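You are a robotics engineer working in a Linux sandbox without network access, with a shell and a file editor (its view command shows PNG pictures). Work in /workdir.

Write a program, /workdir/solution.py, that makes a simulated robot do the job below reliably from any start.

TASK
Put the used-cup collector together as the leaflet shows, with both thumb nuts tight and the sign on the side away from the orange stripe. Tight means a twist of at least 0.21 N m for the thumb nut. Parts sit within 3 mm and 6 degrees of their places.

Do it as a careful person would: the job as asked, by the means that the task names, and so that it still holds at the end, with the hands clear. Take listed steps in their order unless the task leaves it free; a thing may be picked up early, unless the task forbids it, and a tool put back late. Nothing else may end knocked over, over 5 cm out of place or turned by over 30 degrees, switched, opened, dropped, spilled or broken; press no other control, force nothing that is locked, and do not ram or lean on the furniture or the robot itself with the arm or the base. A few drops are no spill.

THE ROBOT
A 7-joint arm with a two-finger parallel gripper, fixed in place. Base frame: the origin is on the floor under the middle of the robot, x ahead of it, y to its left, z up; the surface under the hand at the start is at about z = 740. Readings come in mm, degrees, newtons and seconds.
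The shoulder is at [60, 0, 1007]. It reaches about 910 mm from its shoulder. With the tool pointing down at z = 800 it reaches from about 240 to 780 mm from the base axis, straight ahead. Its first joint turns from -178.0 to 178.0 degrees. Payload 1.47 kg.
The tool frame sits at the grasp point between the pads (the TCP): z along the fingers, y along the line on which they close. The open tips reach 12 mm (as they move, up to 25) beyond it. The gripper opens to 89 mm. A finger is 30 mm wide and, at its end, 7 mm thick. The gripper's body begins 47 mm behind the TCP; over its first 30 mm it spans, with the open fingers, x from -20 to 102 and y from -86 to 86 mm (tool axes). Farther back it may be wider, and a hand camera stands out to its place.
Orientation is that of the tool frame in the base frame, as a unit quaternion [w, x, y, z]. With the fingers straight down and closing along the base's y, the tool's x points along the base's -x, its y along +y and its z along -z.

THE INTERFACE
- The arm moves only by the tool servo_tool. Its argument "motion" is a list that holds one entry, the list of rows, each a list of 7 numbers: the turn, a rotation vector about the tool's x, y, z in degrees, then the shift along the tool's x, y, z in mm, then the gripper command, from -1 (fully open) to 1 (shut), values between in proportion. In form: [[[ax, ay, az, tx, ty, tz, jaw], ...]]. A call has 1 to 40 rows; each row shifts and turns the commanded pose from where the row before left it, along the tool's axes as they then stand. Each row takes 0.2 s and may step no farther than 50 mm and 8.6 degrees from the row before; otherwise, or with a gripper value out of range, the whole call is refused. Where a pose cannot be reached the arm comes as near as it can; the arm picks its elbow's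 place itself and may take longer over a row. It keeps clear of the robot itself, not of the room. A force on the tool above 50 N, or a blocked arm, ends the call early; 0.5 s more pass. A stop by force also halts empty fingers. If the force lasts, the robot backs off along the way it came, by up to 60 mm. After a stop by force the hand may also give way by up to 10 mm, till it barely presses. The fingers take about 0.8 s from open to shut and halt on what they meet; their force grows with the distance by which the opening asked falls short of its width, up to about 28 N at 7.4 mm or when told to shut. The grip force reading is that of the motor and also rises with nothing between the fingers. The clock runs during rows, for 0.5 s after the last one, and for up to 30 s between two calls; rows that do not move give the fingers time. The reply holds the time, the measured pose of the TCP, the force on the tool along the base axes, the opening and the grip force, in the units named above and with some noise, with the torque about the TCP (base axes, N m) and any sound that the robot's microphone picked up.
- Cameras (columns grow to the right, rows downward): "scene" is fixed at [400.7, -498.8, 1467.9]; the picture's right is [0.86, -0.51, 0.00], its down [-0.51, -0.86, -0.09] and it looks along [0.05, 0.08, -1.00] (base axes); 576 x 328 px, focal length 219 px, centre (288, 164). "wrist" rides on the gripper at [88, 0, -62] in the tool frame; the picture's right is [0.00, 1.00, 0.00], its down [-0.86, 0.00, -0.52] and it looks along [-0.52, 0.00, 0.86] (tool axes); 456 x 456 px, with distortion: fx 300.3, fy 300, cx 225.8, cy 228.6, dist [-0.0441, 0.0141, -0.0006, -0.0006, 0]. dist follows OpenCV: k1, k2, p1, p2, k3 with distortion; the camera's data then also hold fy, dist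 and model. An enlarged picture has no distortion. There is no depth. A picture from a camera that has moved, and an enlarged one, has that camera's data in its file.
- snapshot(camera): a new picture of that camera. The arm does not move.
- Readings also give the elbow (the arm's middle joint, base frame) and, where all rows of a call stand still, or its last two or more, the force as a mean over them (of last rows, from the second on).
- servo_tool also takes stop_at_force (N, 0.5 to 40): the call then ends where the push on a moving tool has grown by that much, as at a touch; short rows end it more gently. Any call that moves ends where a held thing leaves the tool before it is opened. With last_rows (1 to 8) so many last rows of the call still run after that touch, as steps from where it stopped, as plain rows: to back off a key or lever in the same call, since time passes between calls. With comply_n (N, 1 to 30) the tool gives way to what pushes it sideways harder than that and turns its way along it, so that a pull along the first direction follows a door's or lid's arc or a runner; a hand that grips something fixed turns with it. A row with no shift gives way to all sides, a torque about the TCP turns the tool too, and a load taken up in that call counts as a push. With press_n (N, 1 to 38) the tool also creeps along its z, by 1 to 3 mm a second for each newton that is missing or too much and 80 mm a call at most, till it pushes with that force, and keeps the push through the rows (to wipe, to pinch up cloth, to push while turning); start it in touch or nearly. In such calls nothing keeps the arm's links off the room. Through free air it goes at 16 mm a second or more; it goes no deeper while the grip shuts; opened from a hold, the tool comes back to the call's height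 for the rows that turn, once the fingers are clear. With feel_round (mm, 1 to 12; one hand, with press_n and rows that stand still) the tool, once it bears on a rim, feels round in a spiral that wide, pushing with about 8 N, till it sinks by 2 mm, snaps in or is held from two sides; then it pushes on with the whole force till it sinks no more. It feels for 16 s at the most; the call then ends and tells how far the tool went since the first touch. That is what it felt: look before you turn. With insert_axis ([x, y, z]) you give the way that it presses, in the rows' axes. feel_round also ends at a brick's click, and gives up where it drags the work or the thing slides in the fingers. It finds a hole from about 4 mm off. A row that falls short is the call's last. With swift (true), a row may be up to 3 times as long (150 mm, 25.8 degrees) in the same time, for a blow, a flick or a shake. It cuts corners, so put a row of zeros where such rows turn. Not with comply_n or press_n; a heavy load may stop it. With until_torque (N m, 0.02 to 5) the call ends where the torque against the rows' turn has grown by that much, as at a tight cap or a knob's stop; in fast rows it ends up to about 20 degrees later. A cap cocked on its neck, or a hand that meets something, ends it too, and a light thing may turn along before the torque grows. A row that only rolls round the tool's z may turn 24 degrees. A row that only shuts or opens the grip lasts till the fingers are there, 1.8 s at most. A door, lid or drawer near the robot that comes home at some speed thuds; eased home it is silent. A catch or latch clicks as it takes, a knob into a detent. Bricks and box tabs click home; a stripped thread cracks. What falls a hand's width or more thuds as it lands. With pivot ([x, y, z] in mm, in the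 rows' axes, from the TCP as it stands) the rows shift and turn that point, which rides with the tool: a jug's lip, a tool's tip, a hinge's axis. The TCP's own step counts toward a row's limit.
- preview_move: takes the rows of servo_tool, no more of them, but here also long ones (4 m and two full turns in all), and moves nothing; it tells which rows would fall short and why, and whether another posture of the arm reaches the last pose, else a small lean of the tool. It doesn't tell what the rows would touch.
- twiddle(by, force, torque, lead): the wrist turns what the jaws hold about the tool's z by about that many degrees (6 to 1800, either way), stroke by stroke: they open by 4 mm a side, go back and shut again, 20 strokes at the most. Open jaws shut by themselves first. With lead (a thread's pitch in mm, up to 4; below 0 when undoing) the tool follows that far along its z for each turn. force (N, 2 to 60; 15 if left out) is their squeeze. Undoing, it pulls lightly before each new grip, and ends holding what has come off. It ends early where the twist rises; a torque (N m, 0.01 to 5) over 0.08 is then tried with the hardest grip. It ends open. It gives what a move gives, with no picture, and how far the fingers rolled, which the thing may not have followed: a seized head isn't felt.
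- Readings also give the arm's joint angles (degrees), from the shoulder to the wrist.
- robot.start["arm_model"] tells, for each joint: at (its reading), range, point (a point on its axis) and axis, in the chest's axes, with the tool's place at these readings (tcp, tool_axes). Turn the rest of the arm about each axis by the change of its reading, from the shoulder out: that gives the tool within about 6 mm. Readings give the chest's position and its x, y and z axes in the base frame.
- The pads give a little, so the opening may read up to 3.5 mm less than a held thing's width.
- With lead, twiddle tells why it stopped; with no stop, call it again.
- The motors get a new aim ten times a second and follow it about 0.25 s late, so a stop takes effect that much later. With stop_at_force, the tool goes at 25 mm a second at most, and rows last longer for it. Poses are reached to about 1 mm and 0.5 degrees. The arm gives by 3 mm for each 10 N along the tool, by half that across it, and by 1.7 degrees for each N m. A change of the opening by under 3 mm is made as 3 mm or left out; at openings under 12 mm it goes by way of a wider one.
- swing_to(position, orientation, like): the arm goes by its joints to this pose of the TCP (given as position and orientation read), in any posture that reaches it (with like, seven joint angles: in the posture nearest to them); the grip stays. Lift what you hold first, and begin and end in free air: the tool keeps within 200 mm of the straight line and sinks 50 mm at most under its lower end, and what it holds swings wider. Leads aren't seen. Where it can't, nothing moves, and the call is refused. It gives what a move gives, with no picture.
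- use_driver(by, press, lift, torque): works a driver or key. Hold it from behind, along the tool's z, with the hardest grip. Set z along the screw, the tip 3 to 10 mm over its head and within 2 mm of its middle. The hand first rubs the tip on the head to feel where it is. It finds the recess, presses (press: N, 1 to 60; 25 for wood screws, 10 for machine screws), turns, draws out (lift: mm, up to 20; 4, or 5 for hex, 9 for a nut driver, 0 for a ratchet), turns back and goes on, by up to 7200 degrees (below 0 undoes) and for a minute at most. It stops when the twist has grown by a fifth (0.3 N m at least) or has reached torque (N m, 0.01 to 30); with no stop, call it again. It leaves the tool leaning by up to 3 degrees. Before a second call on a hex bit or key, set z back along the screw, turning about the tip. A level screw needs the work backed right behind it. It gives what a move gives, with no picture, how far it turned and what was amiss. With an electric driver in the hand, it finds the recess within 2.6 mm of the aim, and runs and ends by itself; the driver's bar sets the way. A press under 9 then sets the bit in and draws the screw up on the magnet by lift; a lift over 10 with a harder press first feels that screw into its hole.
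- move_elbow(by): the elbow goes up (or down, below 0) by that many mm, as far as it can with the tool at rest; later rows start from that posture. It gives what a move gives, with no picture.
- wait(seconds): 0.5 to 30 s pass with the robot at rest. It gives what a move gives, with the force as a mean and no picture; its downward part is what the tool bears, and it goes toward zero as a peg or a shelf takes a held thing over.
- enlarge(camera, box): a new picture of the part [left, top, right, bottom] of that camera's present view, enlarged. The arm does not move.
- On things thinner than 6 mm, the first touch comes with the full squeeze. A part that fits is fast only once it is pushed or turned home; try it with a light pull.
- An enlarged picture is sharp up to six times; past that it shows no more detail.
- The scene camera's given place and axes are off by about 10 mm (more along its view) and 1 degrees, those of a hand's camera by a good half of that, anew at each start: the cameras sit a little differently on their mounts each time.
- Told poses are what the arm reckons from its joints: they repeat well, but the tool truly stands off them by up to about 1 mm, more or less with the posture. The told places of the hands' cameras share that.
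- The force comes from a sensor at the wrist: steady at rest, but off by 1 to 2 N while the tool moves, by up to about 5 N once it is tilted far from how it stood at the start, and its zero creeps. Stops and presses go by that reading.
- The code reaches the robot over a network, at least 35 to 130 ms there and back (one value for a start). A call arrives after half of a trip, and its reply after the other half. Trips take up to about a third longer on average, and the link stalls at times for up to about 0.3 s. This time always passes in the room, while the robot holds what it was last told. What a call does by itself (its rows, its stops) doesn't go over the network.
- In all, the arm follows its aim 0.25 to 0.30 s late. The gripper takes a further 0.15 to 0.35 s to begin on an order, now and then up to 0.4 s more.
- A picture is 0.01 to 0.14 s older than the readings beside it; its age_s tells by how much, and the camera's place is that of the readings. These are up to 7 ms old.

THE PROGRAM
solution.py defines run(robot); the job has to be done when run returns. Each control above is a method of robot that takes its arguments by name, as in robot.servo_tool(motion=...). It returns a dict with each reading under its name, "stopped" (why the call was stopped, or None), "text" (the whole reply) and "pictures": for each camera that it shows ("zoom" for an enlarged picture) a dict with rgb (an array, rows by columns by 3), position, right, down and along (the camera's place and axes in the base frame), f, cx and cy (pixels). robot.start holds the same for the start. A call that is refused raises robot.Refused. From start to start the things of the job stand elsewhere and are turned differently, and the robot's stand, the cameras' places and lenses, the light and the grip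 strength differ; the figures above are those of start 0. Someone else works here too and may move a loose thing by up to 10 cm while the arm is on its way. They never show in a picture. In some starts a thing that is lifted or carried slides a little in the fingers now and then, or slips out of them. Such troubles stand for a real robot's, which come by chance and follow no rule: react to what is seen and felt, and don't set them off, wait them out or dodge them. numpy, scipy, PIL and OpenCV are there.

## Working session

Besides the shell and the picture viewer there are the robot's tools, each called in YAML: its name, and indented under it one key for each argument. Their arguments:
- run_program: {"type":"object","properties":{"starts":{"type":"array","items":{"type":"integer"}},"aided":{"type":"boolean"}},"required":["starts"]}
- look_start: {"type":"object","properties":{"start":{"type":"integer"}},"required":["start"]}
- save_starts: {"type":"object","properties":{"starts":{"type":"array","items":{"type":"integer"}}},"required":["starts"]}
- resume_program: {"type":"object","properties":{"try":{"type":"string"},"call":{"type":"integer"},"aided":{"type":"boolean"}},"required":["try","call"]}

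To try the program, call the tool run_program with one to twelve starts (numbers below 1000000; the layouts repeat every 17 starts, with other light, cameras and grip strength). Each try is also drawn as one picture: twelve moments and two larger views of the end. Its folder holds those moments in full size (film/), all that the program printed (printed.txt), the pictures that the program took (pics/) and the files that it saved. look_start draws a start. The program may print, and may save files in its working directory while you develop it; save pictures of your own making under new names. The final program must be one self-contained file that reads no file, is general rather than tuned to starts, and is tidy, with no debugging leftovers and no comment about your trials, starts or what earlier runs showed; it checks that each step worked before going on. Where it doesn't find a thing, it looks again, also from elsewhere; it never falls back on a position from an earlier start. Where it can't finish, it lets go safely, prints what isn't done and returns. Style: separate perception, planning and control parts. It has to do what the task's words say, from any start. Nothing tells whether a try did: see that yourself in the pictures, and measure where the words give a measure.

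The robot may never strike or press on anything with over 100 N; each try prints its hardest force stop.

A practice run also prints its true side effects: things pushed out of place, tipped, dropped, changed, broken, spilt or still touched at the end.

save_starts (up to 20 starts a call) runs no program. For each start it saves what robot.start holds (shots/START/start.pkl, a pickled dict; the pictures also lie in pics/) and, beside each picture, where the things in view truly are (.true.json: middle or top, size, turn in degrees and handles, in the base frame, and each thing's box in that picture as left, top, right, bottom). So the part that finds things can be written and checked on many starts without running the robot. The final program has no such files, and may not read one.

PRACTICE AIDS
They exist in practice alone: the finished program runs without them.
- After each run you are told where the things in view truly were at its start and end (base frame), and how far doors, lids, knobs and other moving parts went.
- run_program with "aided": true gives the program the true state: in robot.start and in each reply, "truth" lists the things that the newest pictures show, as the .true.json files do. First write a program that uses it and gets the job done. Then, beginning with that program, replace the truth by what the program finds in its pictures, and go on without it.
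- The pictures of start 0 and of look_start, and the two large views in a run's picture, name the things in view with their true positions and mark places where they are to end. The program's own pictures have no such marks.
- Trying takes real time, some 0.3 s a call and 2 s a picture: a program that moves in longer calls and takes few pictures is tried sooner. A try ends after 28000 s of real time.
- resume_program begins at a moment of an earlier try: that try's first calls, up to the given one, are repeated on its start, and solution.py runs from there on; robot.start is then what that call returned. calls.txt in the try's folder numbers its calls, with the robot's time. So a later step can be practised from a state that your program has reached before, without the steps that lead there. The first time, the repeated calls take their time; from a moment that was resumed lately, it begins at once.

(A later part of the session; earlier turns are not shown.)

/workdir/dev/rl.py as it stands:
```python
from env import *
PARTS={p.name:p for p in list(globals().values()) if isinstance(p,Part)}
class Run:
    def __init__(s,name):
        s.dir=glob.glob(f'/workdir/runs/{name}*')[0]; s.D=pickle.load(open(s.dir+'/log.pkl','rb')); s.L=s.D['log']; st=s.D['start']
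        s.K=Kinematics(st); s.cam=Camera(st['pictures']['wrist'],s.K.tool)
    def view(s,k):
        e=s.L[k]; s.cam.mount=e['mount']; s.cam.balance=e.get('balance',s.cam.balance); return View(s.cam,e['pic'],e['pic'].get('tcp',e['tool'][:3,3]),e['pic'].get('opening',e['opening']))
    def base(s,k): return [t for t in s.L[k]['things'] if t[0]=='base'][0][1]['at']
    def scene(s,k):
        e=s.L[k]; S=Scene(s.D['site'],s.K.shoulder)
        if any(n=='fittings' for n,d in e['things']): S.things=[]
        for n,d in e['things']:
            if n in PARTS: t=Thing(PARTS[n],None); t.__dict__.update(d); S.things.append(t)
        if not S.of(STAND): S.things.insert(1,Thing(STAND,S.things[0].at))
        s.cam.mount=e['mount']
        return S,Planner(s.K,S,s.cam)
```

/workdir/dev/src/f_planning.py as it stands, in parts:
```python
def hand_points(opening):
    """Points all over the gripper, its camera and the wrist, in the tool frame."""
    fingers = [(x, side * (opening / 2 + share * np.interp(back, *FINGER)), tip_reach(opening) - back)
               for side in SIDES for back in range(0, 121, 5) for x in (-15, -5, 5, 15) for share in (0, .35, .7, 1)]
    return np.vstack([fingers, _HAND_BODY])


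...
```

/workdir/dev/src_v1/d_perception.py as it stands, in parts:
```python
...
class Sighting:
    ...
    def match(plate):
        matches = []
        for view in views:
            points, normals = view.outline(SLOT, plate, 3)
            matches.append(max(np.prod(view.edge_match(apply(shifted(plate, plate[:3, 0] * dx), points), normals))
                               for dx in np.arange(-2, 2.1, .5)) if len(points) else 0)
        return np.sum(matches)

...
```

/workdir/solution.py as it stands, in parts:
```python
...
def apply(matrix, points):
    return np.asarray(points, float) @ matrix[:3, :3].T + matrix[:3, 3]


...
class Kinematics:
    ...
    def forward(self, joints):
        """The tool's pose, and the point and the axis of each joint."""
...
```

run_program:
  starts: [197,198,199,200,201,202,203,204,205,206]

```text
start 197: the program ran to its end; ended at 1106 s after 478 calls; force stops 0; side effects: none; picture: runs/054_start197/film.png
truly, at the start (base frame, mm): drain bottle middle [253.0, -534.0, 800.0], turned -41.0 degrees; top plate middle [315.0, -244.0, 761.0], turned -135.0 degrees; cup tube middle [637.0, -29.0, 805.0], turned 29.0 degrees; cup tube middle [711.0, -210.0, 805.0], turned 84.0 degrees; drain funnel middle [376.0, -721.0, 775.0], turned 153.0 degrees; strainer middle [209.0, -455.0, 752.0], turned -147.0 degrees; cup sign middle [128.0, -531.0, 795.0], turned -135.0 degrees; thumb nut middle [128.0, -436.0, 747.0], turned -124.0 degrees; thumb nut middle [61.0, -496.0, 747.0], turned 128.0 degrees; cup collector base middle [431.0, -361.0, 824.0], turned -135.0 degrees; tap bonnet middle [742.0, -7.0, 763.0], turned -135.0 degrees; cup collector leaflet middle [561.0, -491.0, 973.0], turned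 -135.0 degrees
truly, at the end (base frame, mm): top plate middle [432.0, -361.0, 895.0], turned -135.0 degrees; cup tube middle [490.0, -302.0, 819.0], turned 135.0 degrees; cup tube middle [373.0, -418.0, 819.0], turned -37.0 degrees; drain funnel middle [432.0, -361.0, 903.0], turned -72.0 degrees; strainer middle [432.0, -362.0, 939.0], turned -132.0 degrees; cup sign middle [463.0, -393.0, 945.0], turned 45.0 degrees; thumb nut middle [327.0, -464.0, 897.0], turned -128.0 degrees; thumb nut middle [535.0, -256.0, 897.0], turned -10.0 degrees; cup collector leaflet middle [561.0, -491.0, 973.0], turned -135.0 degrees; cup collector base middle [431.0, -360.0, 824.0], turned -135.0 degrees
truly, parts that move: brown tea-break box left inner wall turns from 90 (shut) to 0 (open) degrees: 0 at the start, 0 to 0 on the way, 0 at the end; brown tea-break box left wall top turns from 90 (shut) to 0 (open) degrees: 0 at the start, 0 to 0 on the way, 0 at the end; brown tea-break box left back ear turns from 90 (shut) to 0 (open) degrees: 0 at the start, 0 to 0 on the way, 0 at the end; brown tea-break box left outer wall turns from 90 (shut) to 0 (open) degrees: -0 at the start, -0 to -0 on the way, -0 at the end
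Trying again: the cup tube is not where it was.
The collector is put together.

start 198: the program ran to its end; ended at 972 s after 430 calls; force stops 0; side effects: none; picture: runs/054_start198/film.png
truly, at the start (base frame, mm): drain bottle middle [212.0, -519.0, 800.0], turned -139.0 degrees; top plate middle [243.0, -244.0, 761.0], turned -132.0 degrees; cup tube middle [437.0, -82.0, 805.0], turned 145.0 degrees; cup tube middle [645.0, -130.0, 805.0], turned 137.0 degrees; drain funnel middle [116.0, -561.0, 775.0], turned -32.0 degrees; strainer middle [181.0, -674.0, 752.0], turned -154.0 degrees; cup sign middle [57.0, -531.0, 795.0], turned -135.0 degrees; thumb nut middle [162.0, -481.0, 747.0], turned 57.0 degrees; thumb nut middle [28.0, -500.0, 747.0], turned -95.0 degrees; green tea pack middle [-106.0, -615.0, 749.0], turned -131.0 degrees
truly, at the end (base frame, mm): top plate middle [361.0, -360.0, 895.0], turned -135.0 degrees; cup tube middle [303.0, -419.0, 819.0], turned 85.0 degrees; cup tube middle [419.0, -302.0, 819.0], turned -57.0 degrees; drain funnel middle [361.0, -360.0, 903.0], turned 103.0 degrees; strainer middle [361.0, -360.0, 939.0], turned -20.0 degrees; cup sign middle [392.0, -391.0, 945.0], turned -135.0 degrees; thumb nut middle [257.0, -465.0, 897.0], turned 144.0 degrees; thumb nut middle [465.0, -257.0, 897.0], turned 110.0 degrees; cup collector leaflet middle [490.0, -491.0, 973.0], turned -135.0 degrees; cup collector base middle [361.0, -361.0, 824.0], turned -135.0 degrees
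truly, parts that move: brown tea-break box left inner wall turns from 90 (shut) to 0 (open) degrees: 0 at the start, 0 to 0 on the way, 0 at the end
The collector is put together.

start 199: the program ran to its end; ended at 2293 s after 1057 calls; force stops 0; side effects: none; picture: runs/054_start199/film.png
truly, at the start (base frame, mm): drain bottle middle [495.0, -273.0, 800.0], turned -6.0 degrees; top plate middle [269.0, -12.0, 760.0], turned -91.0 degrees; cup tube middle [351.0, 252.0, 805.0], turned 170.0 degrees; cup tube middle [498.0, 317.0, 805.0], turned 59.0 degrees; drain funnel middle [454.0, -332.0, 760.0], turned 110.0 degrees; strainer middle [345.0, -241.0, 752.0], turned -108.0 degrees; cup sign middle [367.0, -385.0, 795.0], turned -90.0 degrees; thumb nut middle [246.0, -379.0, 747.0], turned 42.0 degrees; thumb nut middle [585.0, -378.0, 747.0], turned 82.0 degrees; cup collector leaflet middle [644.0, -50.0, 973.0], turned -90.0 degrees; cup collector base middle [460.0, -50.0, 824.0], turned -90.0 degrees
truly, at the end (base frame, mm): top plate middle [459.0, -49.0, 895.0], turned -90.0 degrees; cup tube middle [460.0, -132.0, 819.0], turned 80.0 degrees; cup tube middle [459.0, 32.0, 819.0], turned -164.0 degrees; drain funnel middle [459.0, -50.0, 903.0], turned 133.0 degrees; strainer middle [459.0, -50.0, 939.0], turned -8.0 degrees; cup sign middle [504.0, -49.0, 945.0], turned -90.0 degrees; thumb nut middle [458.0, 97.0, 897.0], turned -22.0 degrees; thumb nut middle [460.0, -197.0, 897.0], turned -114.0 degrees; cup collector leaflet middle [644.0, -50.0, 973.0], turned -90.0 degrees; cup collector base middle [459.0, -50.0, 824.0], turned -90.0 degrees
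truly, parts that move: brown tea-break box left inner wall turns from 90 (shut) to 0 (open) degrees: 0 at the start, 0 to 0 on the way, 0 at the end
Trying again: the cup tube is not where it was.
Trying again: the arm was stopped on its way (the held thing left the tool; the commanded pose is now the measured one).
Trying again: the arm was stopped on its way (the held thing left the tool; the commanded pose is now the measured one).
Trying again: the arm was stopped on its way (out of reach).
Trying again: the arm was stopped on its way (out of reach).
Trying again: the arm was stopped on its way (stopped in row 4: the arm was blocked (arm near the robot's body); the commanded pose is now the measured one).
Trying again: the arm was stopped on its way (stopped in row 23: the arm was blocked (arm near the robot's body); the commanded pose is now the measured one).
Trying again: the drain funnel does not go in.
Trying again: the arm was stopped on its way (stopped in row 40: the held thing left the tool; the commanded pose is now the measured one).
Trying again: the arm was stopped on its way (the held thing left the tool; the commanded pose is now the measured one).
The collector is put together.

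start 200: the program ran to its end; ended at 966 s after 442 calls; force stops 0; side effects: none; picture: runs/054_start200/film.png
truly, at the start (base frame, mm): drain bottle middle [244.0, -627.0, 800.0], turned 120.0 degrees; top plate middle [279.0, -350.0, 761.0], turned -135.0 degrees; cup tube middle [571.0, -87.0, 805.0], turned 170.0 degrees; cup tube middle [600.0, -268.0, 805.0], turned 100.0 degrees; drain funnel middle [256.0, -765.0, 775.0], turned -28.0 degrees; strainer middle [178.0, -574.0, 752.0], turned -104.0 degrees; cup sign middle [93.0, -637.0, 795.0], turned -135.0 degrees; thumb nut middle [97.0, -486.0, 747.0], turned 118.0 degrees; thumb nut middle [149.0, -664.0, 747.0], turned -146.0 degrees; cup collector base middle [396.0, -467.0, 824.0], turned -135.0 degrees; cup collector leaflet middle [524.0, -597.0, 973.0], turned -136.0 degrees
truly, at the end (base frame, mm): top plate middle [396.0, -466.0, 895.0], turned -135.0 degrees; cup tube middle [454.0, -409.0, 819.0], turned 54.0 degrees; cup tube middle [338.0, -525.0, 819.0], turned -170.0 degrees; drain funnel middle [397.0, -466.0, 903.0], turned 16.0 degrees; strainer middle [397.0, -466.0, 939.0], turned 136.0 degrees; cup sign middle [429.0, -499.0, 945.0], turned -135.0 degrees; thumb nut middle [500.0, -363.0, 898.0], turned 180.0 degrees; thumb nut middle [292.0, -570.0, 897.0], turned -91.0 degrees; cup collector leaflet middle [524.0, -597.0, 973.0], turned -136.0 degrees; cup collector base middle [396.0, -467.0, 824.0], turned -135.0 degrees
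truly, parts that move: brown tea-break box left inner wall turns from 90 (shut) to 0 (open) degrees: 0 at the start, 0 to 0 on the way, 0 at the end
The collector is put together.

start 201: the program ran to its end; ended at 973 s after 435 calls; force stops 0; side effects: none; picture: runs/054_start201/film.png
truly, at the start (base frame, mm): drain bottle middle [222.0, -612.0, 800.0], turned -27.0 degrees; top plate middle [279.0, -350.0, 761.0], turned -135.0 degrees; cup tube middle [509.0, -143.0, 805.0], turned 15.0 degrees; cup tube middle [676.0, -342.0, 805.0], turned -135.0 degrees; drain funnel middle [208.0, -743.0, 775.0], turned -75.0 degrees; strainer middle [163.0, -566.0, 752.0], turned -135.0 degrees; cup sign middle [93.0, -637.0, 795.0], turned -135.0 degrees; thumb nut middle [108.0, -473.0, 747.0], turned 138.0 degrees; thumb nut middle [63.0, -594.0, 747.0], turned -72.0 degrees; cup collector base middle [396.0, -467.0, 824.0], turned -135.0 degrees
truly, at the end (base frame, mm): top plate middle [395.0, -467.0, 895.0], turned -135.0 degrees; cup tube middle [453.0, -409.0, 819.0], turned -76.0 degrees; cup tube middle [338.0, -524.0, 819.0], turned 0.0 degrees; drain funnel middle [395.0, -467.0, 903.0], turned 60.0 degrees; strainer middle [395.0, -468.0, 939.0], turned 150.0 degrees; cup sign middle [427.0, -498.0, 945.0], turned -135.0 degrees; thumb nut middle [292.0, -570.0, 897.0], turned -17.0 degrees; thumb nut middle [500.0, -363.0, 897.0], turned -159.0 degrees; cup collector leaflet middle [531.0, -591.0, 973.0], turned -135.0 degrees; cup collector base middle [396.0, -467.0, 824.0], turned -135.0 degrees
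truly, parts that move: brown tea-break box left back ear turns from 90 (shut) to 0 (open) degrees: 0 at the start, 0 to 0 on the way, 0 at the end; brown tea-break box left lid wing turns from 90 (shut) to 0 (open) degrees: 0 at the start, 0 to 0 on the way, 0 at the end; brown tea-break box left inner wall turns from 90 (shut) to 0 (open) degrees: 0 at the start, 0 to 0 on the way, 0 at the end
The collector is put together.

start 202: the program ran to its end; ended at 978 s after 448 calls; force stops 0; side effects: none; picture: runs/054_start202/film.png
truly, at the start (base frame, mm): drain bottle middle [128.0, -605.0, 800.0], turned -10.0 degrees; top plate middle [216.0, -357.0, 761.0], turned -139.0 degrees; cup tube middle [430.0, -205.0, 805.0], turned 5.0 degrees; cup tube middle [600.0, -300.0, 805.0], turned 131.0 degrees; drain funnel middle [179.0, -715.0, 775.0], turned 48.0 degrees; strainer middle [70.0, -670.0, 752.0], turned 166.0 degrees; cup sign middle [22.0, -637.0, 795.0], turned -135.0 degrees; thumb nut middle [48.0, -568.0, 747.0], turned -94.0 degrees; thumb nut middle [-12.0, -545.0, 747.0], turned -129.0 degrees; cup collector leaflet middle [455.0, -597.0, 973.0], turned -135.0 degrees; tap bonnet middle [636.0, -113.0, 763.0], turned -135.0 degrees; cup collector base middle [325.0, -467.0, 824.0], turned -135.0 degrees; grey tap button middle [629.0, -21.0, 748.0], turned -135.0 degrees; tap plunger middle [718.0, -88.0, 768.0], turned -135.0 degrees; drip float middle [573.0, 35.0, 752.0], turned -135.0 degrees
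truly, at the end (base frame, mm): top plate middle [325.0, -466.0, 895.0], turned -135.0 degrees; cup tube middle [267.0, -524.0, 819.0], turned 125.0 degrees; cup tube middle [383.0, -409.0, 819.0], turned -79.0 degrees; drain funnel middle [325.0, -466.0, 903.0], turned 18.0 degrees; strainer middle [326.0, -466.0, 939.0], turned -104.0 degrees; cup sign middle [358.0, -499.0, 945.0], turned 45.0 degrees; thumb nut middle [221.0, -570.0, 897.0], turned -83.0 degrees; thumb nut middle [429.0, -362.0, 897.0], turned 94.0 degrees; cup collector leaflet middle [455.0, -597.0, 973.0], turned -135.0 degrees; cup collector base middle [325.0, -466.0, 824.0], turned -135.0 degrees
truly, parts that move: brown tea-break box left inner wall turns from 90 (shut) to 0 (open) degrees: 0 at the start, 0 to 0 on the way, 0 at the end
The collector is put together.

start 203: the program ran to its end; ended at 987 s after 454 calls; force stops 0; side effects: none; picture: runs/054_start203/film.png
truly, at the start (base frame, mm): drain bottle middle [233.0, -586.0, 800.0], turned -26.0 degrees; top plate middle [315.0, -315.0, 761.0], turned -135.0 degrees; cup tube middle [557.0, -57.0, 805.0], turned 65.0 degrees; cup tube middle [588.0, -217.0, 805.0], turned 42.0 degrees; drain funnel middle [51.0, -597.0, 775.0], turned -177.0 degrees; strainer middle [233.0, -704.0, 752.0], turned 123.0 degrees; cup sign middle [128.0, -602.0, 795.0], turned -135.0 degrees; thumb nut middle [151.0, -514.0, 747.0], turned -141.0 degrees; thumb nut middle [112.0, -454.0, 747.0], turned -17.0 degrees; green tea pack middle [-36.0, -686.0, 749.0], turned -131.0 degrees; brown tea-break box left inner wall middle [-208.0, -692.0, 741.0], turned to 0.0 degrees (shut 90.0, open 0.0); brown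 tea-break box left wall top middle [-232.0, -716.0, 741.0], turned to 0.0 degrees (shut 90.0, open 0.0)
truly, at the end (base frame, mm): top plate middle [431.0, -431.0, 895.0], turned -135.0 degrees; cup tube middle [489.0, -374.0, 819.0], turned 125.0 degrees; cup tube middle [373.0, -490.0, 819.0], turned 117.0 degrees; drain funnel middle [431.0, -431.0, 903.0], turned -42.0 degrees; strainer middle [431.0, -431.0, 939.0], turned 3.0 degrees; cup sign middle [462.0, -461.0, 945.0], turned 45.0 degrees; thumb nut middle [327.0, -535.0, 897.0], turned 51.0 degrees; thumb nut middle [535.0, -327.0, 898.0], turned 2.0 degrees; cup collector leaflet middle [564.0, -554.0, 973.0], turned -135.0 degrees; cup collector base middle [431.0, -431.0, 824.0], turned -135.0 degrees
truly, parts that move: brown tea-break box left inner wall turns from 90 (shut) to 0 (open) degrees: 0 at the start, 0 to 0 on the way, 0 at the end; brown tea-break box left wall top turns from 90 (shut) to 0 (open) degrees: 0 at the start, 0 to 0 on the way, 0 at the end; brown tea-break box left outer wall turns from 90 (shut) to 0 (open) degrees: -0 at the start, -0 to -0 on the way, -0 at the end; brown tea-break box left back ear turns from 90 (shut) to 0 (open) degrees: 0 at the start, 0 to 0 on the way, 0 at the end; brown tea-break box left lid wing turns from 90 (shut) to 0 (open) degrees: 0 at the start, 0 to 0 on the way, 0 at the end; brown tea-break box left front ear turns from 90 (shut) to 0 (open) degrees: -0 at the start, -0 to -0 on the way, -0 at the end
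The collector is put together.

start 204: the program ran to its end; ended at 1070 s after 464 calls; force stops 0; side effects: none; picture: runs/054_start204/film.png
truly, at the start (base frame, mm): drain bottle middle [173.0, -573.0, 800.0], turned -164.0 degrees; top plate middle [220.0, -269.0, 761.0], turned 44.0 degrees; cup tube middle [388.0, -100.0, 805.0], turned -139.0 degrees; cup tube middle [614.0, -239.0, 805.0], turned 16.0 degrees; drain funnel middle [81.0, -691.0, 759.0], turned -26.0 degrees; strainer middle [23.0, -477.0, 752.0], turned -57.0 degrees; cup sign middle [22.0, -567.0, 795.0], turned -135.0 degrees; thumb nut middle [111.0, -524.0, 747.0], turned -105.0 degrees; thumb nut middle [60.0, -407.0, 747.0], turned -39.0 degrees; cup collector leaflet middle [455.0, -526.0, 973.0], turned -135.0 degrees; cup collector base middle [325.0, -396.0, 824.0], turned -135.0 degrees
truly, at the end (base frame, mm): top plate middle [325.0, -396.0, 895.0], turned -135.0 degrees; cup tube middle [267.0, -454.0, 819.0], turned -154.0 degrees; cup tube middle [383.0, -339.0, 819.0], turned -74.0 degrees; drain funnel middle [326.0, -396.0, 903.0], turned 43.0 degrees; strainer middle [326.0, -397.0, 939.0], turned 48.0 degrees; cup sign middle [356.0, -427.0, 945.0], turned -135.0 degrees; thumb nut middle [221.0, -500.0, 897.0], turned -78.0 degrees; thumb nut middle [429.0, -292.0, 897.0], turned -114.0 degrees; cup collector leaflet middle [455.0, -526.0, 973.0], turned -135.0 degrees; cup collector base middle [325.0, -396.0, 824.0], turned -135.0 degrees
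truly, parts that move: brown tea-break box left inner wall turns from 90 (shut) to 0 (open) degrees: 0 at the start, 0 to 0 on the way, 0 at the end; brown tea-break box left wall top turns from 90 (shut) to 0 (open) degrees: 0 at the start, 0 to 0 on the way, 0 at the end; brown tea-break box left outer wall turns from 90 (shut) to 0 (open) degrees: -0 at the start, -0 to -0 on the way, -0 at the end
The collector is put together.

start 205: the program ran to its end; ended at 1019 s after 438 calls; force stops 0; side effects: none; picture: runs/054_start205/film.png
truly, at the start (base frame, mm): drain bottle middle [630.0, -399.0, 800.0], turned 131.0 degrees; top plate middle [345.0, -100.0, 761.0], turned -90.0 degrees; cup tube middle [399.0, 204.0, 805.0], turned 103.0 degrees; cup tube middle [567.0, 241.0, 805.0], turned 72.0 degrees; drain funnel middle [487.0, -455.0, 775.0], turned 10.0 degrees; strainer middle [464.0, -345.0, 752.0], turned 20.0 degrees; cup sign middle [417.0, -435.0, 795.0], turned -90.0 degrees; thumb nut middle [315.0, -321.0, 747.0], turned -78.0 degrees; thumb nut middle [348.0, -438.0, 747.0], turned -19.0 degrees; cup collector leaflet middle [694.0, -100.0, 973.0], turned -90.0 degrees; cup collector base middle [510.0, -100.0, 824.0], turned -90.0 degrees; tap bonnet middle [480.0, 370.0, 763.0], turned -90.0 degrees
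truly, at the end (base frame, mm): top plate middle [510.0, -100.0, 895.0], turned -90.0 degrees; cup tube middle [510.0, -181.0, 819.0], turned 76.0 degrees; cup tube middle [510.0, -17.0, 819.0], turned -138.0 degrees; drain funnel middle [511.0, -100.0, 903.0], turned -20.0 degrees; strainer middle [511.0, -101.0, 939.0], turned -50.0 degrees; cup sign middle [556.0, -101.0, 945.0], turned 90.0 degrees; thumb nut middle [510.0, -247.0, 897.0], turned -7.0 degrees; thumb nut middle [510.0, 47.0, 897.0], turned 158.0 degrees; cup collector leaflet middle [694.0, -100.0, 973.0], turned -90.0 degrees; cup collector base middle [510.0, -100.0, 824.0], turned -90.0 degrees
truly, parts that move: brown tea-break box left inner wall turns from 90 (shut) to 0 (open) degrees: 0 at the start, 0 to 0 on the way, 0 at the end; brown tea-break box left wall top turns from 90 (shut) to 0 (open) degrees: 0 at the start, 0 to 0 on the way, 0 at the end; brown tea-break box left outer wall turns from 90 (shut) to 0 (open) degrees: -0 at the start, -0 to -0 on the way, -0 at the end; brown tea-break box left front ear turns from 90 (shut) to 0 (open) degrees: -0 at the start, -0 to -0 on the way, -0 at the end
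The collector is put together.

start 206: the program ran to its end; ended at 1152 s after 508 calls; force stops 0; side effects: none; picture: runs/054_start206/film.png
truly, at the start (base frame, mm): drain bottle middle [671.0, -295.0, 800.0], turned -123.0 degrees; top plate middle [495.0, -50.0, 761.0], turned -90.0 degrees; cup tube middle [510.0, 325.0, 805.0], turned -92.0 degrees; cup tube middle [769.0, 315.0, 805.0], turned -126.0 degrees; drain funnel middle [789.0, -343.0, 775.0], turned 95.0 degrees; strainer middle [575.0, -270.0, 752.0], turned -141.0 degrees; cup sign middle [566.0, -385.0, 795.0], turned -90.0 degrees; thumb nut middle [471.0, -292.0, 747.0], turned -132.0 degrees; thumb nut middle [616.0, -372.0, 747.0], turned 69.0 degrees; green tea pack middle [510.0, -560.0, 749.0], turned -86.0 degrees; cup collector base middle [660.0, -50.0, 824.0], turned -90.0 degrees
truly, at the end (base frame, mm): drain bottle middle [658.0, -51.0, 814.0], turned 152.0 degrees; top plate middle [659.0, -50.0, 895.0], turned -90.0 degrees; cup tube middle [659.0, 32.0, 819.0], turned -152.0 degrees; cup tube middle [659.0, -133.0, 819.0], turned 114.0 degrees; drain funnel middle [660.0, -51.0, 903.0], turned 125.0 degrees; strainer middle [660.0, -51.0, 939.0], turned 53.0 degrees; cup sign middle [705.0, -50.0, 945.0], turned -90.0 degrees; thumb nut middle [659.0, 97.0, 897.0], turned -66.0 degrees; thumb nut middle [659.0, -197.0, 897.0], turned -24.0 degrees; cup collector leaflet middle [844.0, -50.0, 973.0], turned -90.0 degrees; cup collector base middle [659.0, -50.0, 824.0], turned -90.0 degrees
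truly, parts that move: brown tea-break box left inner wall turns from 90 (shut) to 0 (open) degrees: 0 at the start, 0 to 0 on the way, 0 at the end; brown tea-break box left lid wing turns from 90 (shut) to 0 (open) degrees: 0 at the start, 0 to 0 on the way, 0 at the end; brown tea-break box left back ear turns from 90 (shut) to 0 (open) degrees: 0 at the start, 0 to 0 on the way, 0 at the end; brown tea-break box left outer wall turns from 90 (shut) to 0 (open) degrees: -0 at the start, -0 to -0 on the way, -0 at the end
Trying again: the arm was stopped on its way (the held thing left the tool; the commanded pose is now the measured one).
Trying again: the arm was stopped on its way (stopped in row 1: the held thing left the tool; the commanded pose is now the measured one).
The collector is put together.
```

View /workdir/runs/054_start199/film.png

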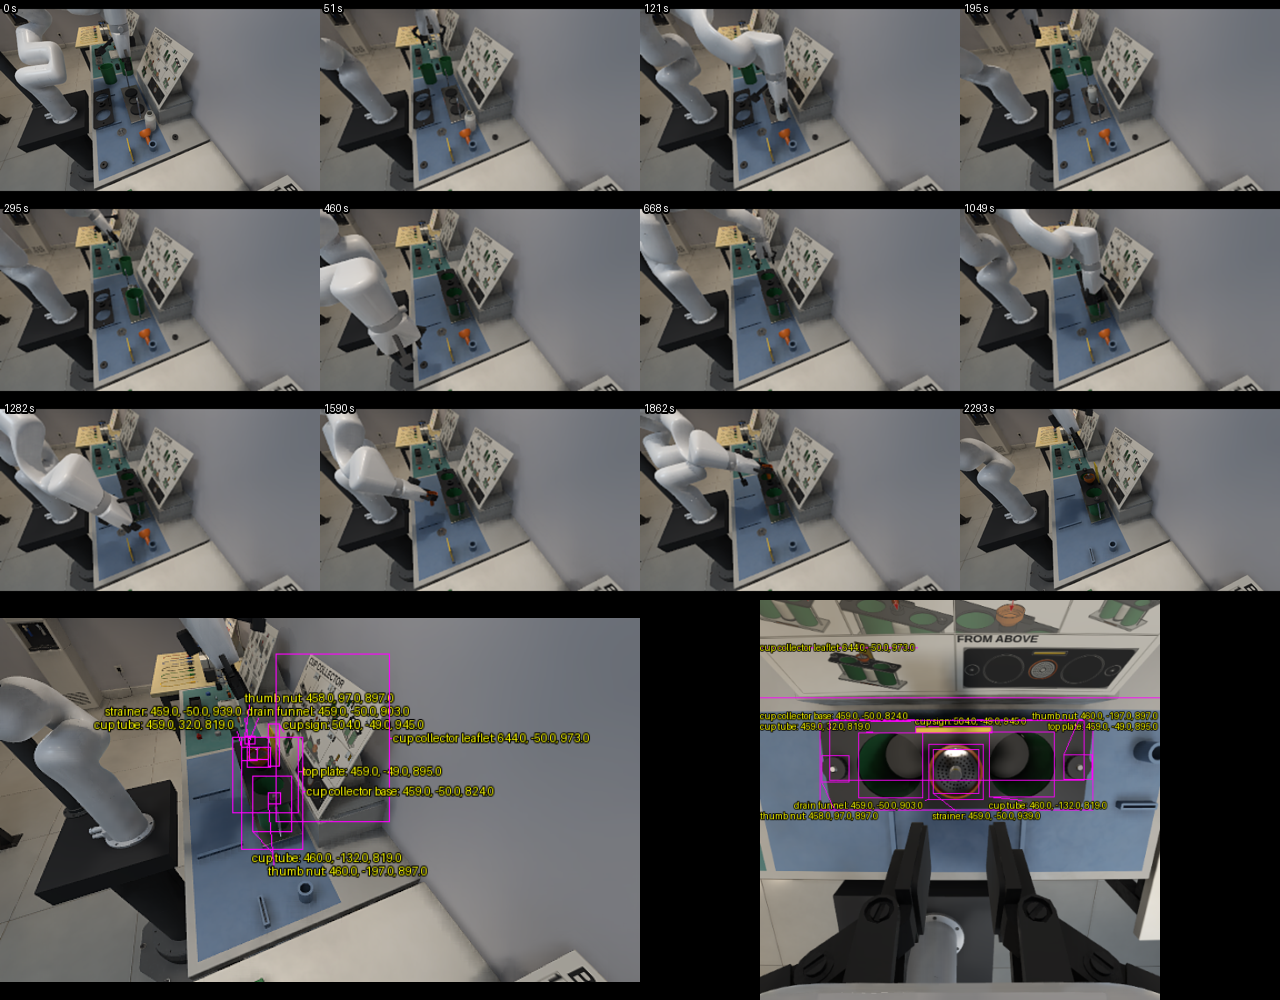

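```bash
cd /workdir; md5sum solution.py; cd dev; cat > body.py <<'E'
from rl import *
import re,ast
R=Run('053_start194'); K=R.K
print('shoulder',K.shoulder,'limits',K.lowest,K.highest); print(K.forward(np.zeros(7))[1].round())
def feat(j):
    t,c,_=K.forward(np.array(j,float))
    links=np.vstack([np.linspace(a,b,8) for a,b in zip(c[4:6],c[5:7])])
    r=lambda p: np.linalg.norm((p-K.shoulder)[...,:2],axis=-1)
    hp=apply(t,hand_points(60))
    return [round(float(x)) for x in (r(c[4]),c[4][2],r(c[5]),c[5][2],r(c[6]),c[6][2],r(hp).min(),j[1],j[3])]
ok=[];ref=[];short=[]
for f in sorted(glob.glob('/workdir/runs/0[345]*/calls_full.txt')):
    if 'start112' in f and '032' in f or 'start161' in f: continue
    for l in open(f):
        m=re.match(r"(\d+) swing_to (\{.*\}) (REFUSED|->)",l)
        if m: (ref if m[3]=='REFUSED' else ok).append((feat(ast.literal_eval(m[2])['like']),f[14:26],m[1]))
        m=re.match(r'(\d+) (\w+) (.*) -> (\[[^\]]*\]) (\[[^\]]*\])',l)
        if m and 'short by' in l and len(ast.literal_eval(m[5]))==7: short.append(feat(ast.literal_eval(m[5])))
print('r5 z5 r6 z6 r7 z7 rhand j2 j4')
print('refused');[print(x) for x in sorted(ref,key=lambda x:min(x[0][0],x[0][2],x[0][4]))]
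print('short',short)
print('accepted',len(ok));[print(x) for x in sorted(ok,key=lambda x:min(x[0][0],x[0][2],x[0][4]))[:40]]
v=np.array([min(x[0][0],x[0][2],x[0][4]) for x in ok]); print(np.histogram(v,[0,100,120,140,160,180,200,250,2000]))
E
python body.py; sed -n '/    def stance/,/    def stopover/p' src/f_planning.py
```

```text
d2b0311022bedf9fae0d23384197096b  solution.py
shoulder [  60.1     0.12 1007.  ] limits [-165.  -50. -165.   36. -120.  -60. -165.] [165. 108. 165. 178. 120. 168. 165.]
[[  60.    0. 1007.]
 [  60.    0. 1007.]
 [  60.    0. 1300.]
 [ 113.    0. 1300.]
 [  35.    0. 1642.]
 [  35.    0. 1642.]
 [ -41.    0. 1739.]]
r5 z5 r6 z6 r7 z7 rhand j2 j4
refused
([24, 1303, 24, 1303, 91, 1258, 2, -87, 149], '032_start114', '134')
([127, 1252, 127, 1252, 223, 1181, 151, -58, 153], '032_start113', '128')
([127, 1252, 127, 1252, 223, 1181, 151, -58, 153], '032_start113', '133')
([127, 1252, 127, 1252, 223, 1181, 151, -58, 153], '032_start113', '137')
([136, 1103, 136, 1103, 229, 1026, 152, -49, 175], '046_start165', '465')
([146, 1075, 146, 1075, 229, 986, 152, -40, 176], '046_start165', '462')
([151, 1125, 151, 1125, 251, 1055, 160, -47, 170], '037_start131', '525')
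([152, 1124, 152, 1124, 251, 1054, 160, -47, 170], '046_start165', '468')
([156, 1124, 156, 1124, 252, 1049, 169, -45, 169], '041_start148', '543')
([157, 1151, 157, 1151, 263, 1088, 166, -48, 166], '036_start122', '551')
([157, 1128, 157, 1128, 259, 1059, 159, -45, 168], '037_start131', '528')
([158, 1154, 158, 1154, 234, 1057, 164, -48, 165], '053_start194', '191')
([158, 1154, 158, 1154, 234, 1057, 162, -48, 165], '053_start194', '215')
([160, 1226, 160, 1226, 275, 1180, 167, -50, 154], '032_start111', '273')
([160, 1121, 160, 1121, 253, 1042, 175, -44, 169], '037_start131', '522')
([163, 1123, 163, 1123, 254, 1043, 179, -43, 168], '041_start148', '540')
([168, 1195, 168, 1195, 286, 1162, 162, -47, 158], '036_start122', '554')
([180, 1295, 180, 1295, 295, 1250, 186, -45, 140], '032_start113', '497')
([182, 1298, 182, 1298, 303, 1310, 160, -44, 140], '033_start111', '41')
([194, 1294, 194, 1294, 305, 1241, 205, -42, 139], '041_start147', '78')
([197, 1298, 197, 1298, 310, 1250, 204, -41, 138], '036_start127', '461')
([199, 1350, 199, 1350, 268, 1248, 165, -39, 128], '037_start128', '303')
([207, 1303, 207, 1303, 311, 1240, 225, -39, 136], '036_start113', '251')
([208, 1313, 208, 1313, 303, 1241, 233, -38, 134], '044_start162', '2158')
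([211, 1314, 211, 1314, 305, 1241, 236, -38, 133], '045_start162', '516')
([213, 1274, 213, 1274, 283, 1180, 212, -38, 140], '036_start113', '155')
([213, 1292, 213, 1292, 325, 1241, 223, -38, 137], '044_start162', '381')
([214, 1273, 214, 1273, 283, 1180, 212, -38, 140], '035_start113', '309')
([214, 1296, 214, 1296, 316, 1230, 233, -37, 136], '053_start194', '230')
([215, 1316, 215, 1316, 307, 1241, 243, -37, 132], '044_start162', '1335')
([216, 1296, 216, 1296, 318, 1231, 235, -37, 136], '037_start131', '539')
([271, 1041, 271, 1041, 389, 1068, 244, -3, 154], '036_start113', '616')
([271, 1064, 271, 1064, 384, 1089, 239, -7, 153], '042_start155', '670')
([388, 1022, 388, 1022, 464, 931, 375, 18, 130], '041_start146', '681')
([416, 976, 416, 976, 482, 894, 395, 28, 123], '035_start118', '115')
([456, 1012, 456, 1012, 544, 930, 451, 29, 114], '036_start112', '386')
([460, 1285, 460, 1285, 531, 1192, 458, 11, 91], '035_start113', '625')
([487, 1123, 487, 1123, 551, 1025, 477, 23, 102], '036_start127', '240')
short [[182, 1082, 182, 1082, 234, 984, 164, -59, 169], [174, 1070, 174, 1070, 235, 973, 162, -47, 171]]
accepted 11734
([115, 1296, 115, 1296, 229, 1250, 121, -59, 146], '032_start114', '434')
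([137, 1068, 137, 1068, 238, 998, 147, -42, 178], '043_start160', '157')
([140, 1070, 140, 1070, 217, 973, 157, -41, 177], '053_start194', '244')
([141, 1071, 141, 1071, 217, 974, 173, -41, 177], '036_start126', '236')
([146, 1054, 146, 1054, 222, 957, 170, -35, 177], '046_start165', '274')
([148, 1055, 148, 1055, 224, 958, 154, -35, 177], '036_start126', '282')
([149, 1074, 149, 1074, 225, 977, 165, -39, 175], '046_start165', '275')
([153, 1216, 153, 1216, 268, 1171, 159, -52, 157], '032_start114', '25')
([156, 1099, 156, 1099, 224, 996, 180, -42, 172], '032_start114', '143')
([157, 1097, 157, 1097, 225, 994, 181, -41, 172], '037_start131', '259')
([157, 1054, 157, 1054, 234, 957, 175, -31, 175], '046_start165', '276')
([159, 1097, 159, 1097, 227, 994, 183, -40, 172], '046_start165', '192')
([160, 1055, 160, 1055, 236, 958, 162, -31, 174], '036_start126', '281')
([160, 1099, 160, 1099, 227, 995, 183, -40, 171], '041_start148', '275')
([161, 1421, 161, 1421, 241, 1328, 171, -41, 117], '041_start148', '250')
([163, 1110, 163, 1110, 239, 1013, 193, -41, 170], '041_start148', '412')
([166, 1110, 166, 1110, 242, 1013, 174, -40, 169], '036_start126', '283')
([166, 1094, 166, 1094, 241, 996, 167, -38, 171], '040_start143', '157')
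([168, 1158, 168, 1158, 278, 1109, 152, -45, 163], '032_start114', '337')
([168, 1094, 168, 1094, 242, 996, 167, -37, 170], '036_start126', '203')
([168, 1091, 168, 1091, 252, 1002, 175, -36, 171], '037_start131', '521')
([168, 1420, 168, 1420, 249, 1329, 183, -40, 116], '041_start148', '254')
([168, 1093, 168, 1093, 243, 995, 168, -37, 170], '053_start194', '159')
([170, 1092, 170, 1092, 254, 1002, 179, -36, 170], '041_start148', '539')
([171, 1161, 171, 1161, 271, 1089, 189, -45, 162], '037_start131', '228')
([171, 1092, 171, 1092, 238, 990, 194, -36, 170], '037_start131', '270')
([173, 1286, 173, 1286, 288, 1241, 179, -46, 143], '031_start124', '85')
([174, 1110, 174, 1110, 250, 1013, 206, -38, 168], '036_start124', '281')
([175, 1107, 175, 1107, 265, 1023, 182, -37, 168], '036_start122', '550')
([175, 1102, 175, 1102, 264, 1019, 175, -36, 168], '046_start164', '426')
([177, 1119, 177, 1119, 253, 1022, 202, -38, 166], '036_start126', '468')
([178, 1109, 178, 1109, 253, 1012, 189, -37, 167], '037_start131', '394')
([178, 1073, 178, 1073, 265, 990, 168, -30, 170], '041_start147', '977')
([182, 1114, 182, 1114, 261, 1018, 189, -36, 166], '040_start141', '236')
([182, 1114, 182, 1114, 260, 1019, 189, -36, 166], '040_start143', '222')
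([182, 1136, 182, 1136, 280, 1067, 154, -39, 164], '046_start165', '471')
([183, 1349, 183, 1349, 254, 1248, 182, -42, 130], '036_start124', '118')
([183, 1109, 183, 1109, 259, 1012, 197, -35, 166], '036_start124', '282')
([184, 1154, 184, 1154, 260, 1057, 187, -40, 161], '040_start141', '182')
([184, 1155, 184, 1155, 260, 1058, 186, -40, 161], '042_start158', '175')
(array([    0,     1,     1,    10,    21,    74,  1136, 10491]), array([   0,  100,  120,  140,  160,  180,  200,  250, 2000]))
    def stance(self, part, at, grip, hold, without=(), margin=2., dislike=lambda tool: 0):
        """The drawback of the best turn of a part at `at` for the hand to stand in this hold, and that turn.

        The hand has to be free there, and also a little way up and back.
        """
        points, options = hand_points(grip.opening), []
        for spin in spins(part):
            tool = at @ spin @ hold
            tilt = angle_between(tool[:3, 2], -Z)
            if tilt < 100 and gap(apply(tool, points), [self.scene.table]) > 1:
                options.append((tilt / 8 + tilt ** 2 / 200 + 40 * abs(tool[2, 1]), spin))
        best, obstacles = (np.inf, None), self.scene.obstacles(without)
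        for drawback, spin in sorted(options, key=lambda option: option[0]):
            tool, room = at @ spin @ hold, 20
            for shift in 0, 25 * Z, -25 * tool[:3, 2], 50 * unit(Z - tool[:3, 2]):
                if room > margin and drawback + 60 / room < best[0]:
                    room = gap(apply(shifted(tool, shift), points), obstacles, room)
            if room > margin and drawback + 60 / room < best[0]:
                postures = [self.kinematics.solve(t) for t in (tool, shifted(tool, 40 * Z), backed(tool, 40))]
                if all(q is not None and self.room(q, points, without, table=False) > margin for q in postures):
                    best = min(best, (drawback + 60 / room + strain(postures[0]) + dislike(tool), spin),
                               key=lambda option: option[0])
        return best

    def picks(self, thing, grip):
        """The holds in which a thing can be taken where it lies, the best first: (drawback, hold, its turn)."""
        def dislike(tool):
            eye = (backed(tool, 40) @ self.camera.on_tool)[:3, 3]
            blocked = hidden(thing.skin[::5], eye, [other for other in self.scene.things if other is not thing])
            alike = [abs(tool[:3, 1] @ old[:3, 1]) > .9 and tool[:3, 2] @ old[:3, 2] > .99 for old in thing.tried]
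            return 20 * max(blocked.mean() - .25, 0) + 15 * sum(alike)

        stances = [(drawback, hold, *self.stance(thing.part, thing.at, grip, hold, [thing], dislike=dislike))
                   for hold, drawback in self.holds(thing.part, grip)]
        return sorted(((drawback + more, hold, spin) for drawback, hold, more, spin in stances if spin is not None),
                      key=lambda pick: pick[0])

    def grasp(self, thing, goal, picks=None):
        """How to take a thing so that it can be put at `goal`, or None.

        That is a grip, a hold (the tool's pose in the thing's frame) and the turn of that frame that it goes with.
        """
        for grip in thing.part.grips:
            least, best = np.inf, None
            for picking, hold, spin in picks(grip) if picks else self.picks(thing, grip):
                if picking < least:
                    drawback = picking + self.stance(thing.part, goal, grip, hold, [thing])[0]
                    if drawback < least:
                        least, best = drawback, (grip, hold, spin)
            if best:
                return best
        return None

    def openness(self, place, obstacles):
        """How much room there is around and above a place on the table, and to the table's edges."""
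        x, y, _ = apply(inverse(self.scene.site), place)
        column = np.array([[*place[:2], TABLE + z] for z in (5, 50, 110)])
        return gap(column, obstacles, min(x + 240, 470 - abs(y), 130))

    def open_spots(self, thing):
        """The most open places on the table, some way apart."""
        obstacles, places = self.scene.obstacles([thing]), grid(self.scene.site, (-170, 200), (-370, 371), 20)
        rooms, spots = [self.openness(place, obstacles) for place in places], []
        for i in np.argsort(rooms)[::-1]:
            if rooms[i] > 45 and all(np.linalg.norm(places[i] - spot) > 90 for spot in spots):
                spots.append(places[i])
        return spots

    def moves(self, thing, rests, most_spots):
        """The free poses on the table, lying in these ways, that a thing can be taken to, each with its grasp."""
        picks, part = functools.cache(lambda grip: self.picks(thing, grip)), thing.part
        obstacles = self.scene.obstacles([thing])
        for rest, spot in itertools.product(rests, self.open_spots(thing)[:most_spots]):
            for angle in range(0, 360, 360 if rest[2, 2] > .99 else 45):
                at = pose(spot, self.scene.site[:3, :3] @ turn(Z, angle)) @ rest
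                at = shifted(at, (spot - apply(at, part.middle)) * [1, 1, 0])
                grasp = gap(apply(at, part.skin), obstacles) > 10 and self.grasp(thing, at, picks)
                if grasp:
                    yield at, grasp

    def stopover(self, thing, further=True):
```

```bash
cd /workdir; md5sum solution.py dev/final_solution.py runs/054_start197/solution.py; wc -l solution.py; ls runs | tail -12; grep -nE "open\(|pickle|truth|np\.load|imread|imwrite|\.save\(|start [0-9]+|DEBUG|debug" solution.py; python -m pyflakes solution.py 2>&1 | head
```

```text
d2b0311022bedf9fae0d23384197096b  solution.py
d2b0311022bedf9fae0d23384197096b  dev/final_solution.py
d2b0311022bedf9fae0d23384197096b  runs/054_start197/solution.py
2105 solution.py
053_start195
053_start196
054_start197
054_start198
054_start199
054_start200
054_start201
054_start202
054_start203
054_start204
054_start205
054_start206
1345:    def ways_into_the_open(self, thing):
1378:        points, ways, strokes = hand_points(0), self.ways_into_the_open(thing), []
python3.13: No module named pyflakes
```

```bash
cd /workdir; for s in 197 198 199 200 201 202 203 204 205 206; do echo "== $s"; cat runs/054_start$s/printed.txt | cut -c1-220 | head -30; done
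```

```text
== 197
Trying again: the cup tube is not where it was.
The collector is put together.
== 198
The collector is put together.
== 199
Trying again: the cup tube is not where it was.
Trying again: the arm was stopped on its way (the held thing left the tool; the commanded pose is now the measured one).
Trying again: the arm was stopped on its way (the held thing left the tool; the commanded pose is now the measured one).
Trying again: the arm was stopped on its way (out of reach).
Trying again: the arm was stopped on its way (out of reach).
Trying again: the arm was stopped on its way (stopped in row 4: the arm was blocked (arm near the robot's body); the commanded pose is now the measured one).
Trying again: the arm was stopped on its way (stopped in row 23: the arm was blocked (arm near the robot's body); the commanded pose is now the measured one).
Trying again: the drain funnel does not go in.
Trying again: the arm was stopped on its way (stopped in row 40: the held thing left the tool; the commanded pose is now the measured one).
Trying again: the arm was stopped on its way (the held thing left the tool; the commanded pose is now the measured one).
The collector is put together.
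== 200
The collector is put together.
== 201
The collector is put together.
== 202
The collector is put together.
== 203
The collector is put together.
== 204
The collector is put together.
== 205
The collector is put together.
== 206
Trying again: the arm was stopped on its way (the held thing left the tool; the commanded pose is now the measured one).
Trying again: the arm was stopped on its way (stopped in row 1: the held thing left the tool; the commanded pose is now the measured one).
The collector is put together.
```

```bash
cd /workdir; wc -l dev/src/*.py; cat dev/body.py; ls runs/054_start199; grep -n -i -E "block|reach|left the tool|refus" runs/054_start199/calls.txt | cut -c1-220 | head -60
```

```text
    97 dev/src/a_geometry.py
   230 dev/src/b_shapes.py
    86 dev/src/c_parts.py
   510 dev/src/d_perception.py
    62 dev/src/e_kinematics.py
   413 dev/src/f_planning.py
   101 dev/src/g_control.py
   631 dev/src/h_job.py
  2130 total
from rl import *
import re,ast
R=Run('053_start194'); K=R.K
print('shoulder',K.shoulder,'limits',K.lowest,K.highest); print(K.forward(np.zeros(7))[1].round())
def feat(j):
    t,c,_=K.forward(np.array(j,float))
    links=np.vstack([np.linspace(a,b,8) for a,b in zip(c[4:6],c[5:7])])
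    r=lambda p: np.linalg.norm((p-K.shoulder)[...,:2],axis=-1)
    hp=apply(t,hand_points(60))
    return [round(float(x)) for x in (r(c[4]),c[4][2],r(c[5]),c[5][2],r(c[6]),c[6][2],r(hp).min(),j[1],j[3])]
ok=[];ref=[];short=[]
for f in sorted(glob.glob('/workdir/runs/0[345]*/calls_full.txt')):
    if 'start112' in f and '032' in f or 'start161' in f: continue
    for l in open(f):
        m=re.match(r"(\d+) swing_to (\{.*\}) (REFUSED|->)",l)
        if m: (ref if m[3]=='REFUSED' else ok).append((feat(ast.literal_eval(m[2])['like']),f[14:26],m[1]))
        m=re.match(r'(\d+) (\w+) (.*) -> (\[[^\]]*\]) (\[[^\]]*\])',l)
        if m and 'short by' in l and len(ast.literal_eval(m[5]))==7: short.append(feat(ast.literal_eval(m[5])))
print('r5 z5 r6 z6 r7 z7 rhand j2 j4')
print('refused');[print(x) for x in sorted(ref,key=lambda x:min(x[0][0],x[0][2],x[0][4]))]
print('short',short)
print('accepted',len(ok));[print(x) for x in sorted(ok,key=lambda x:min(x[0][0],x[0][2],x[0][4]))[:40]]
v=np.array([min(x[0][0],x[0][2],x[0][4]) for x in ok]); print(np.histogram(v,[0,100,120,140,160,180,200,250,2000]))
calls.txt
film
film.png
pics
printed.txt
solution.py
```

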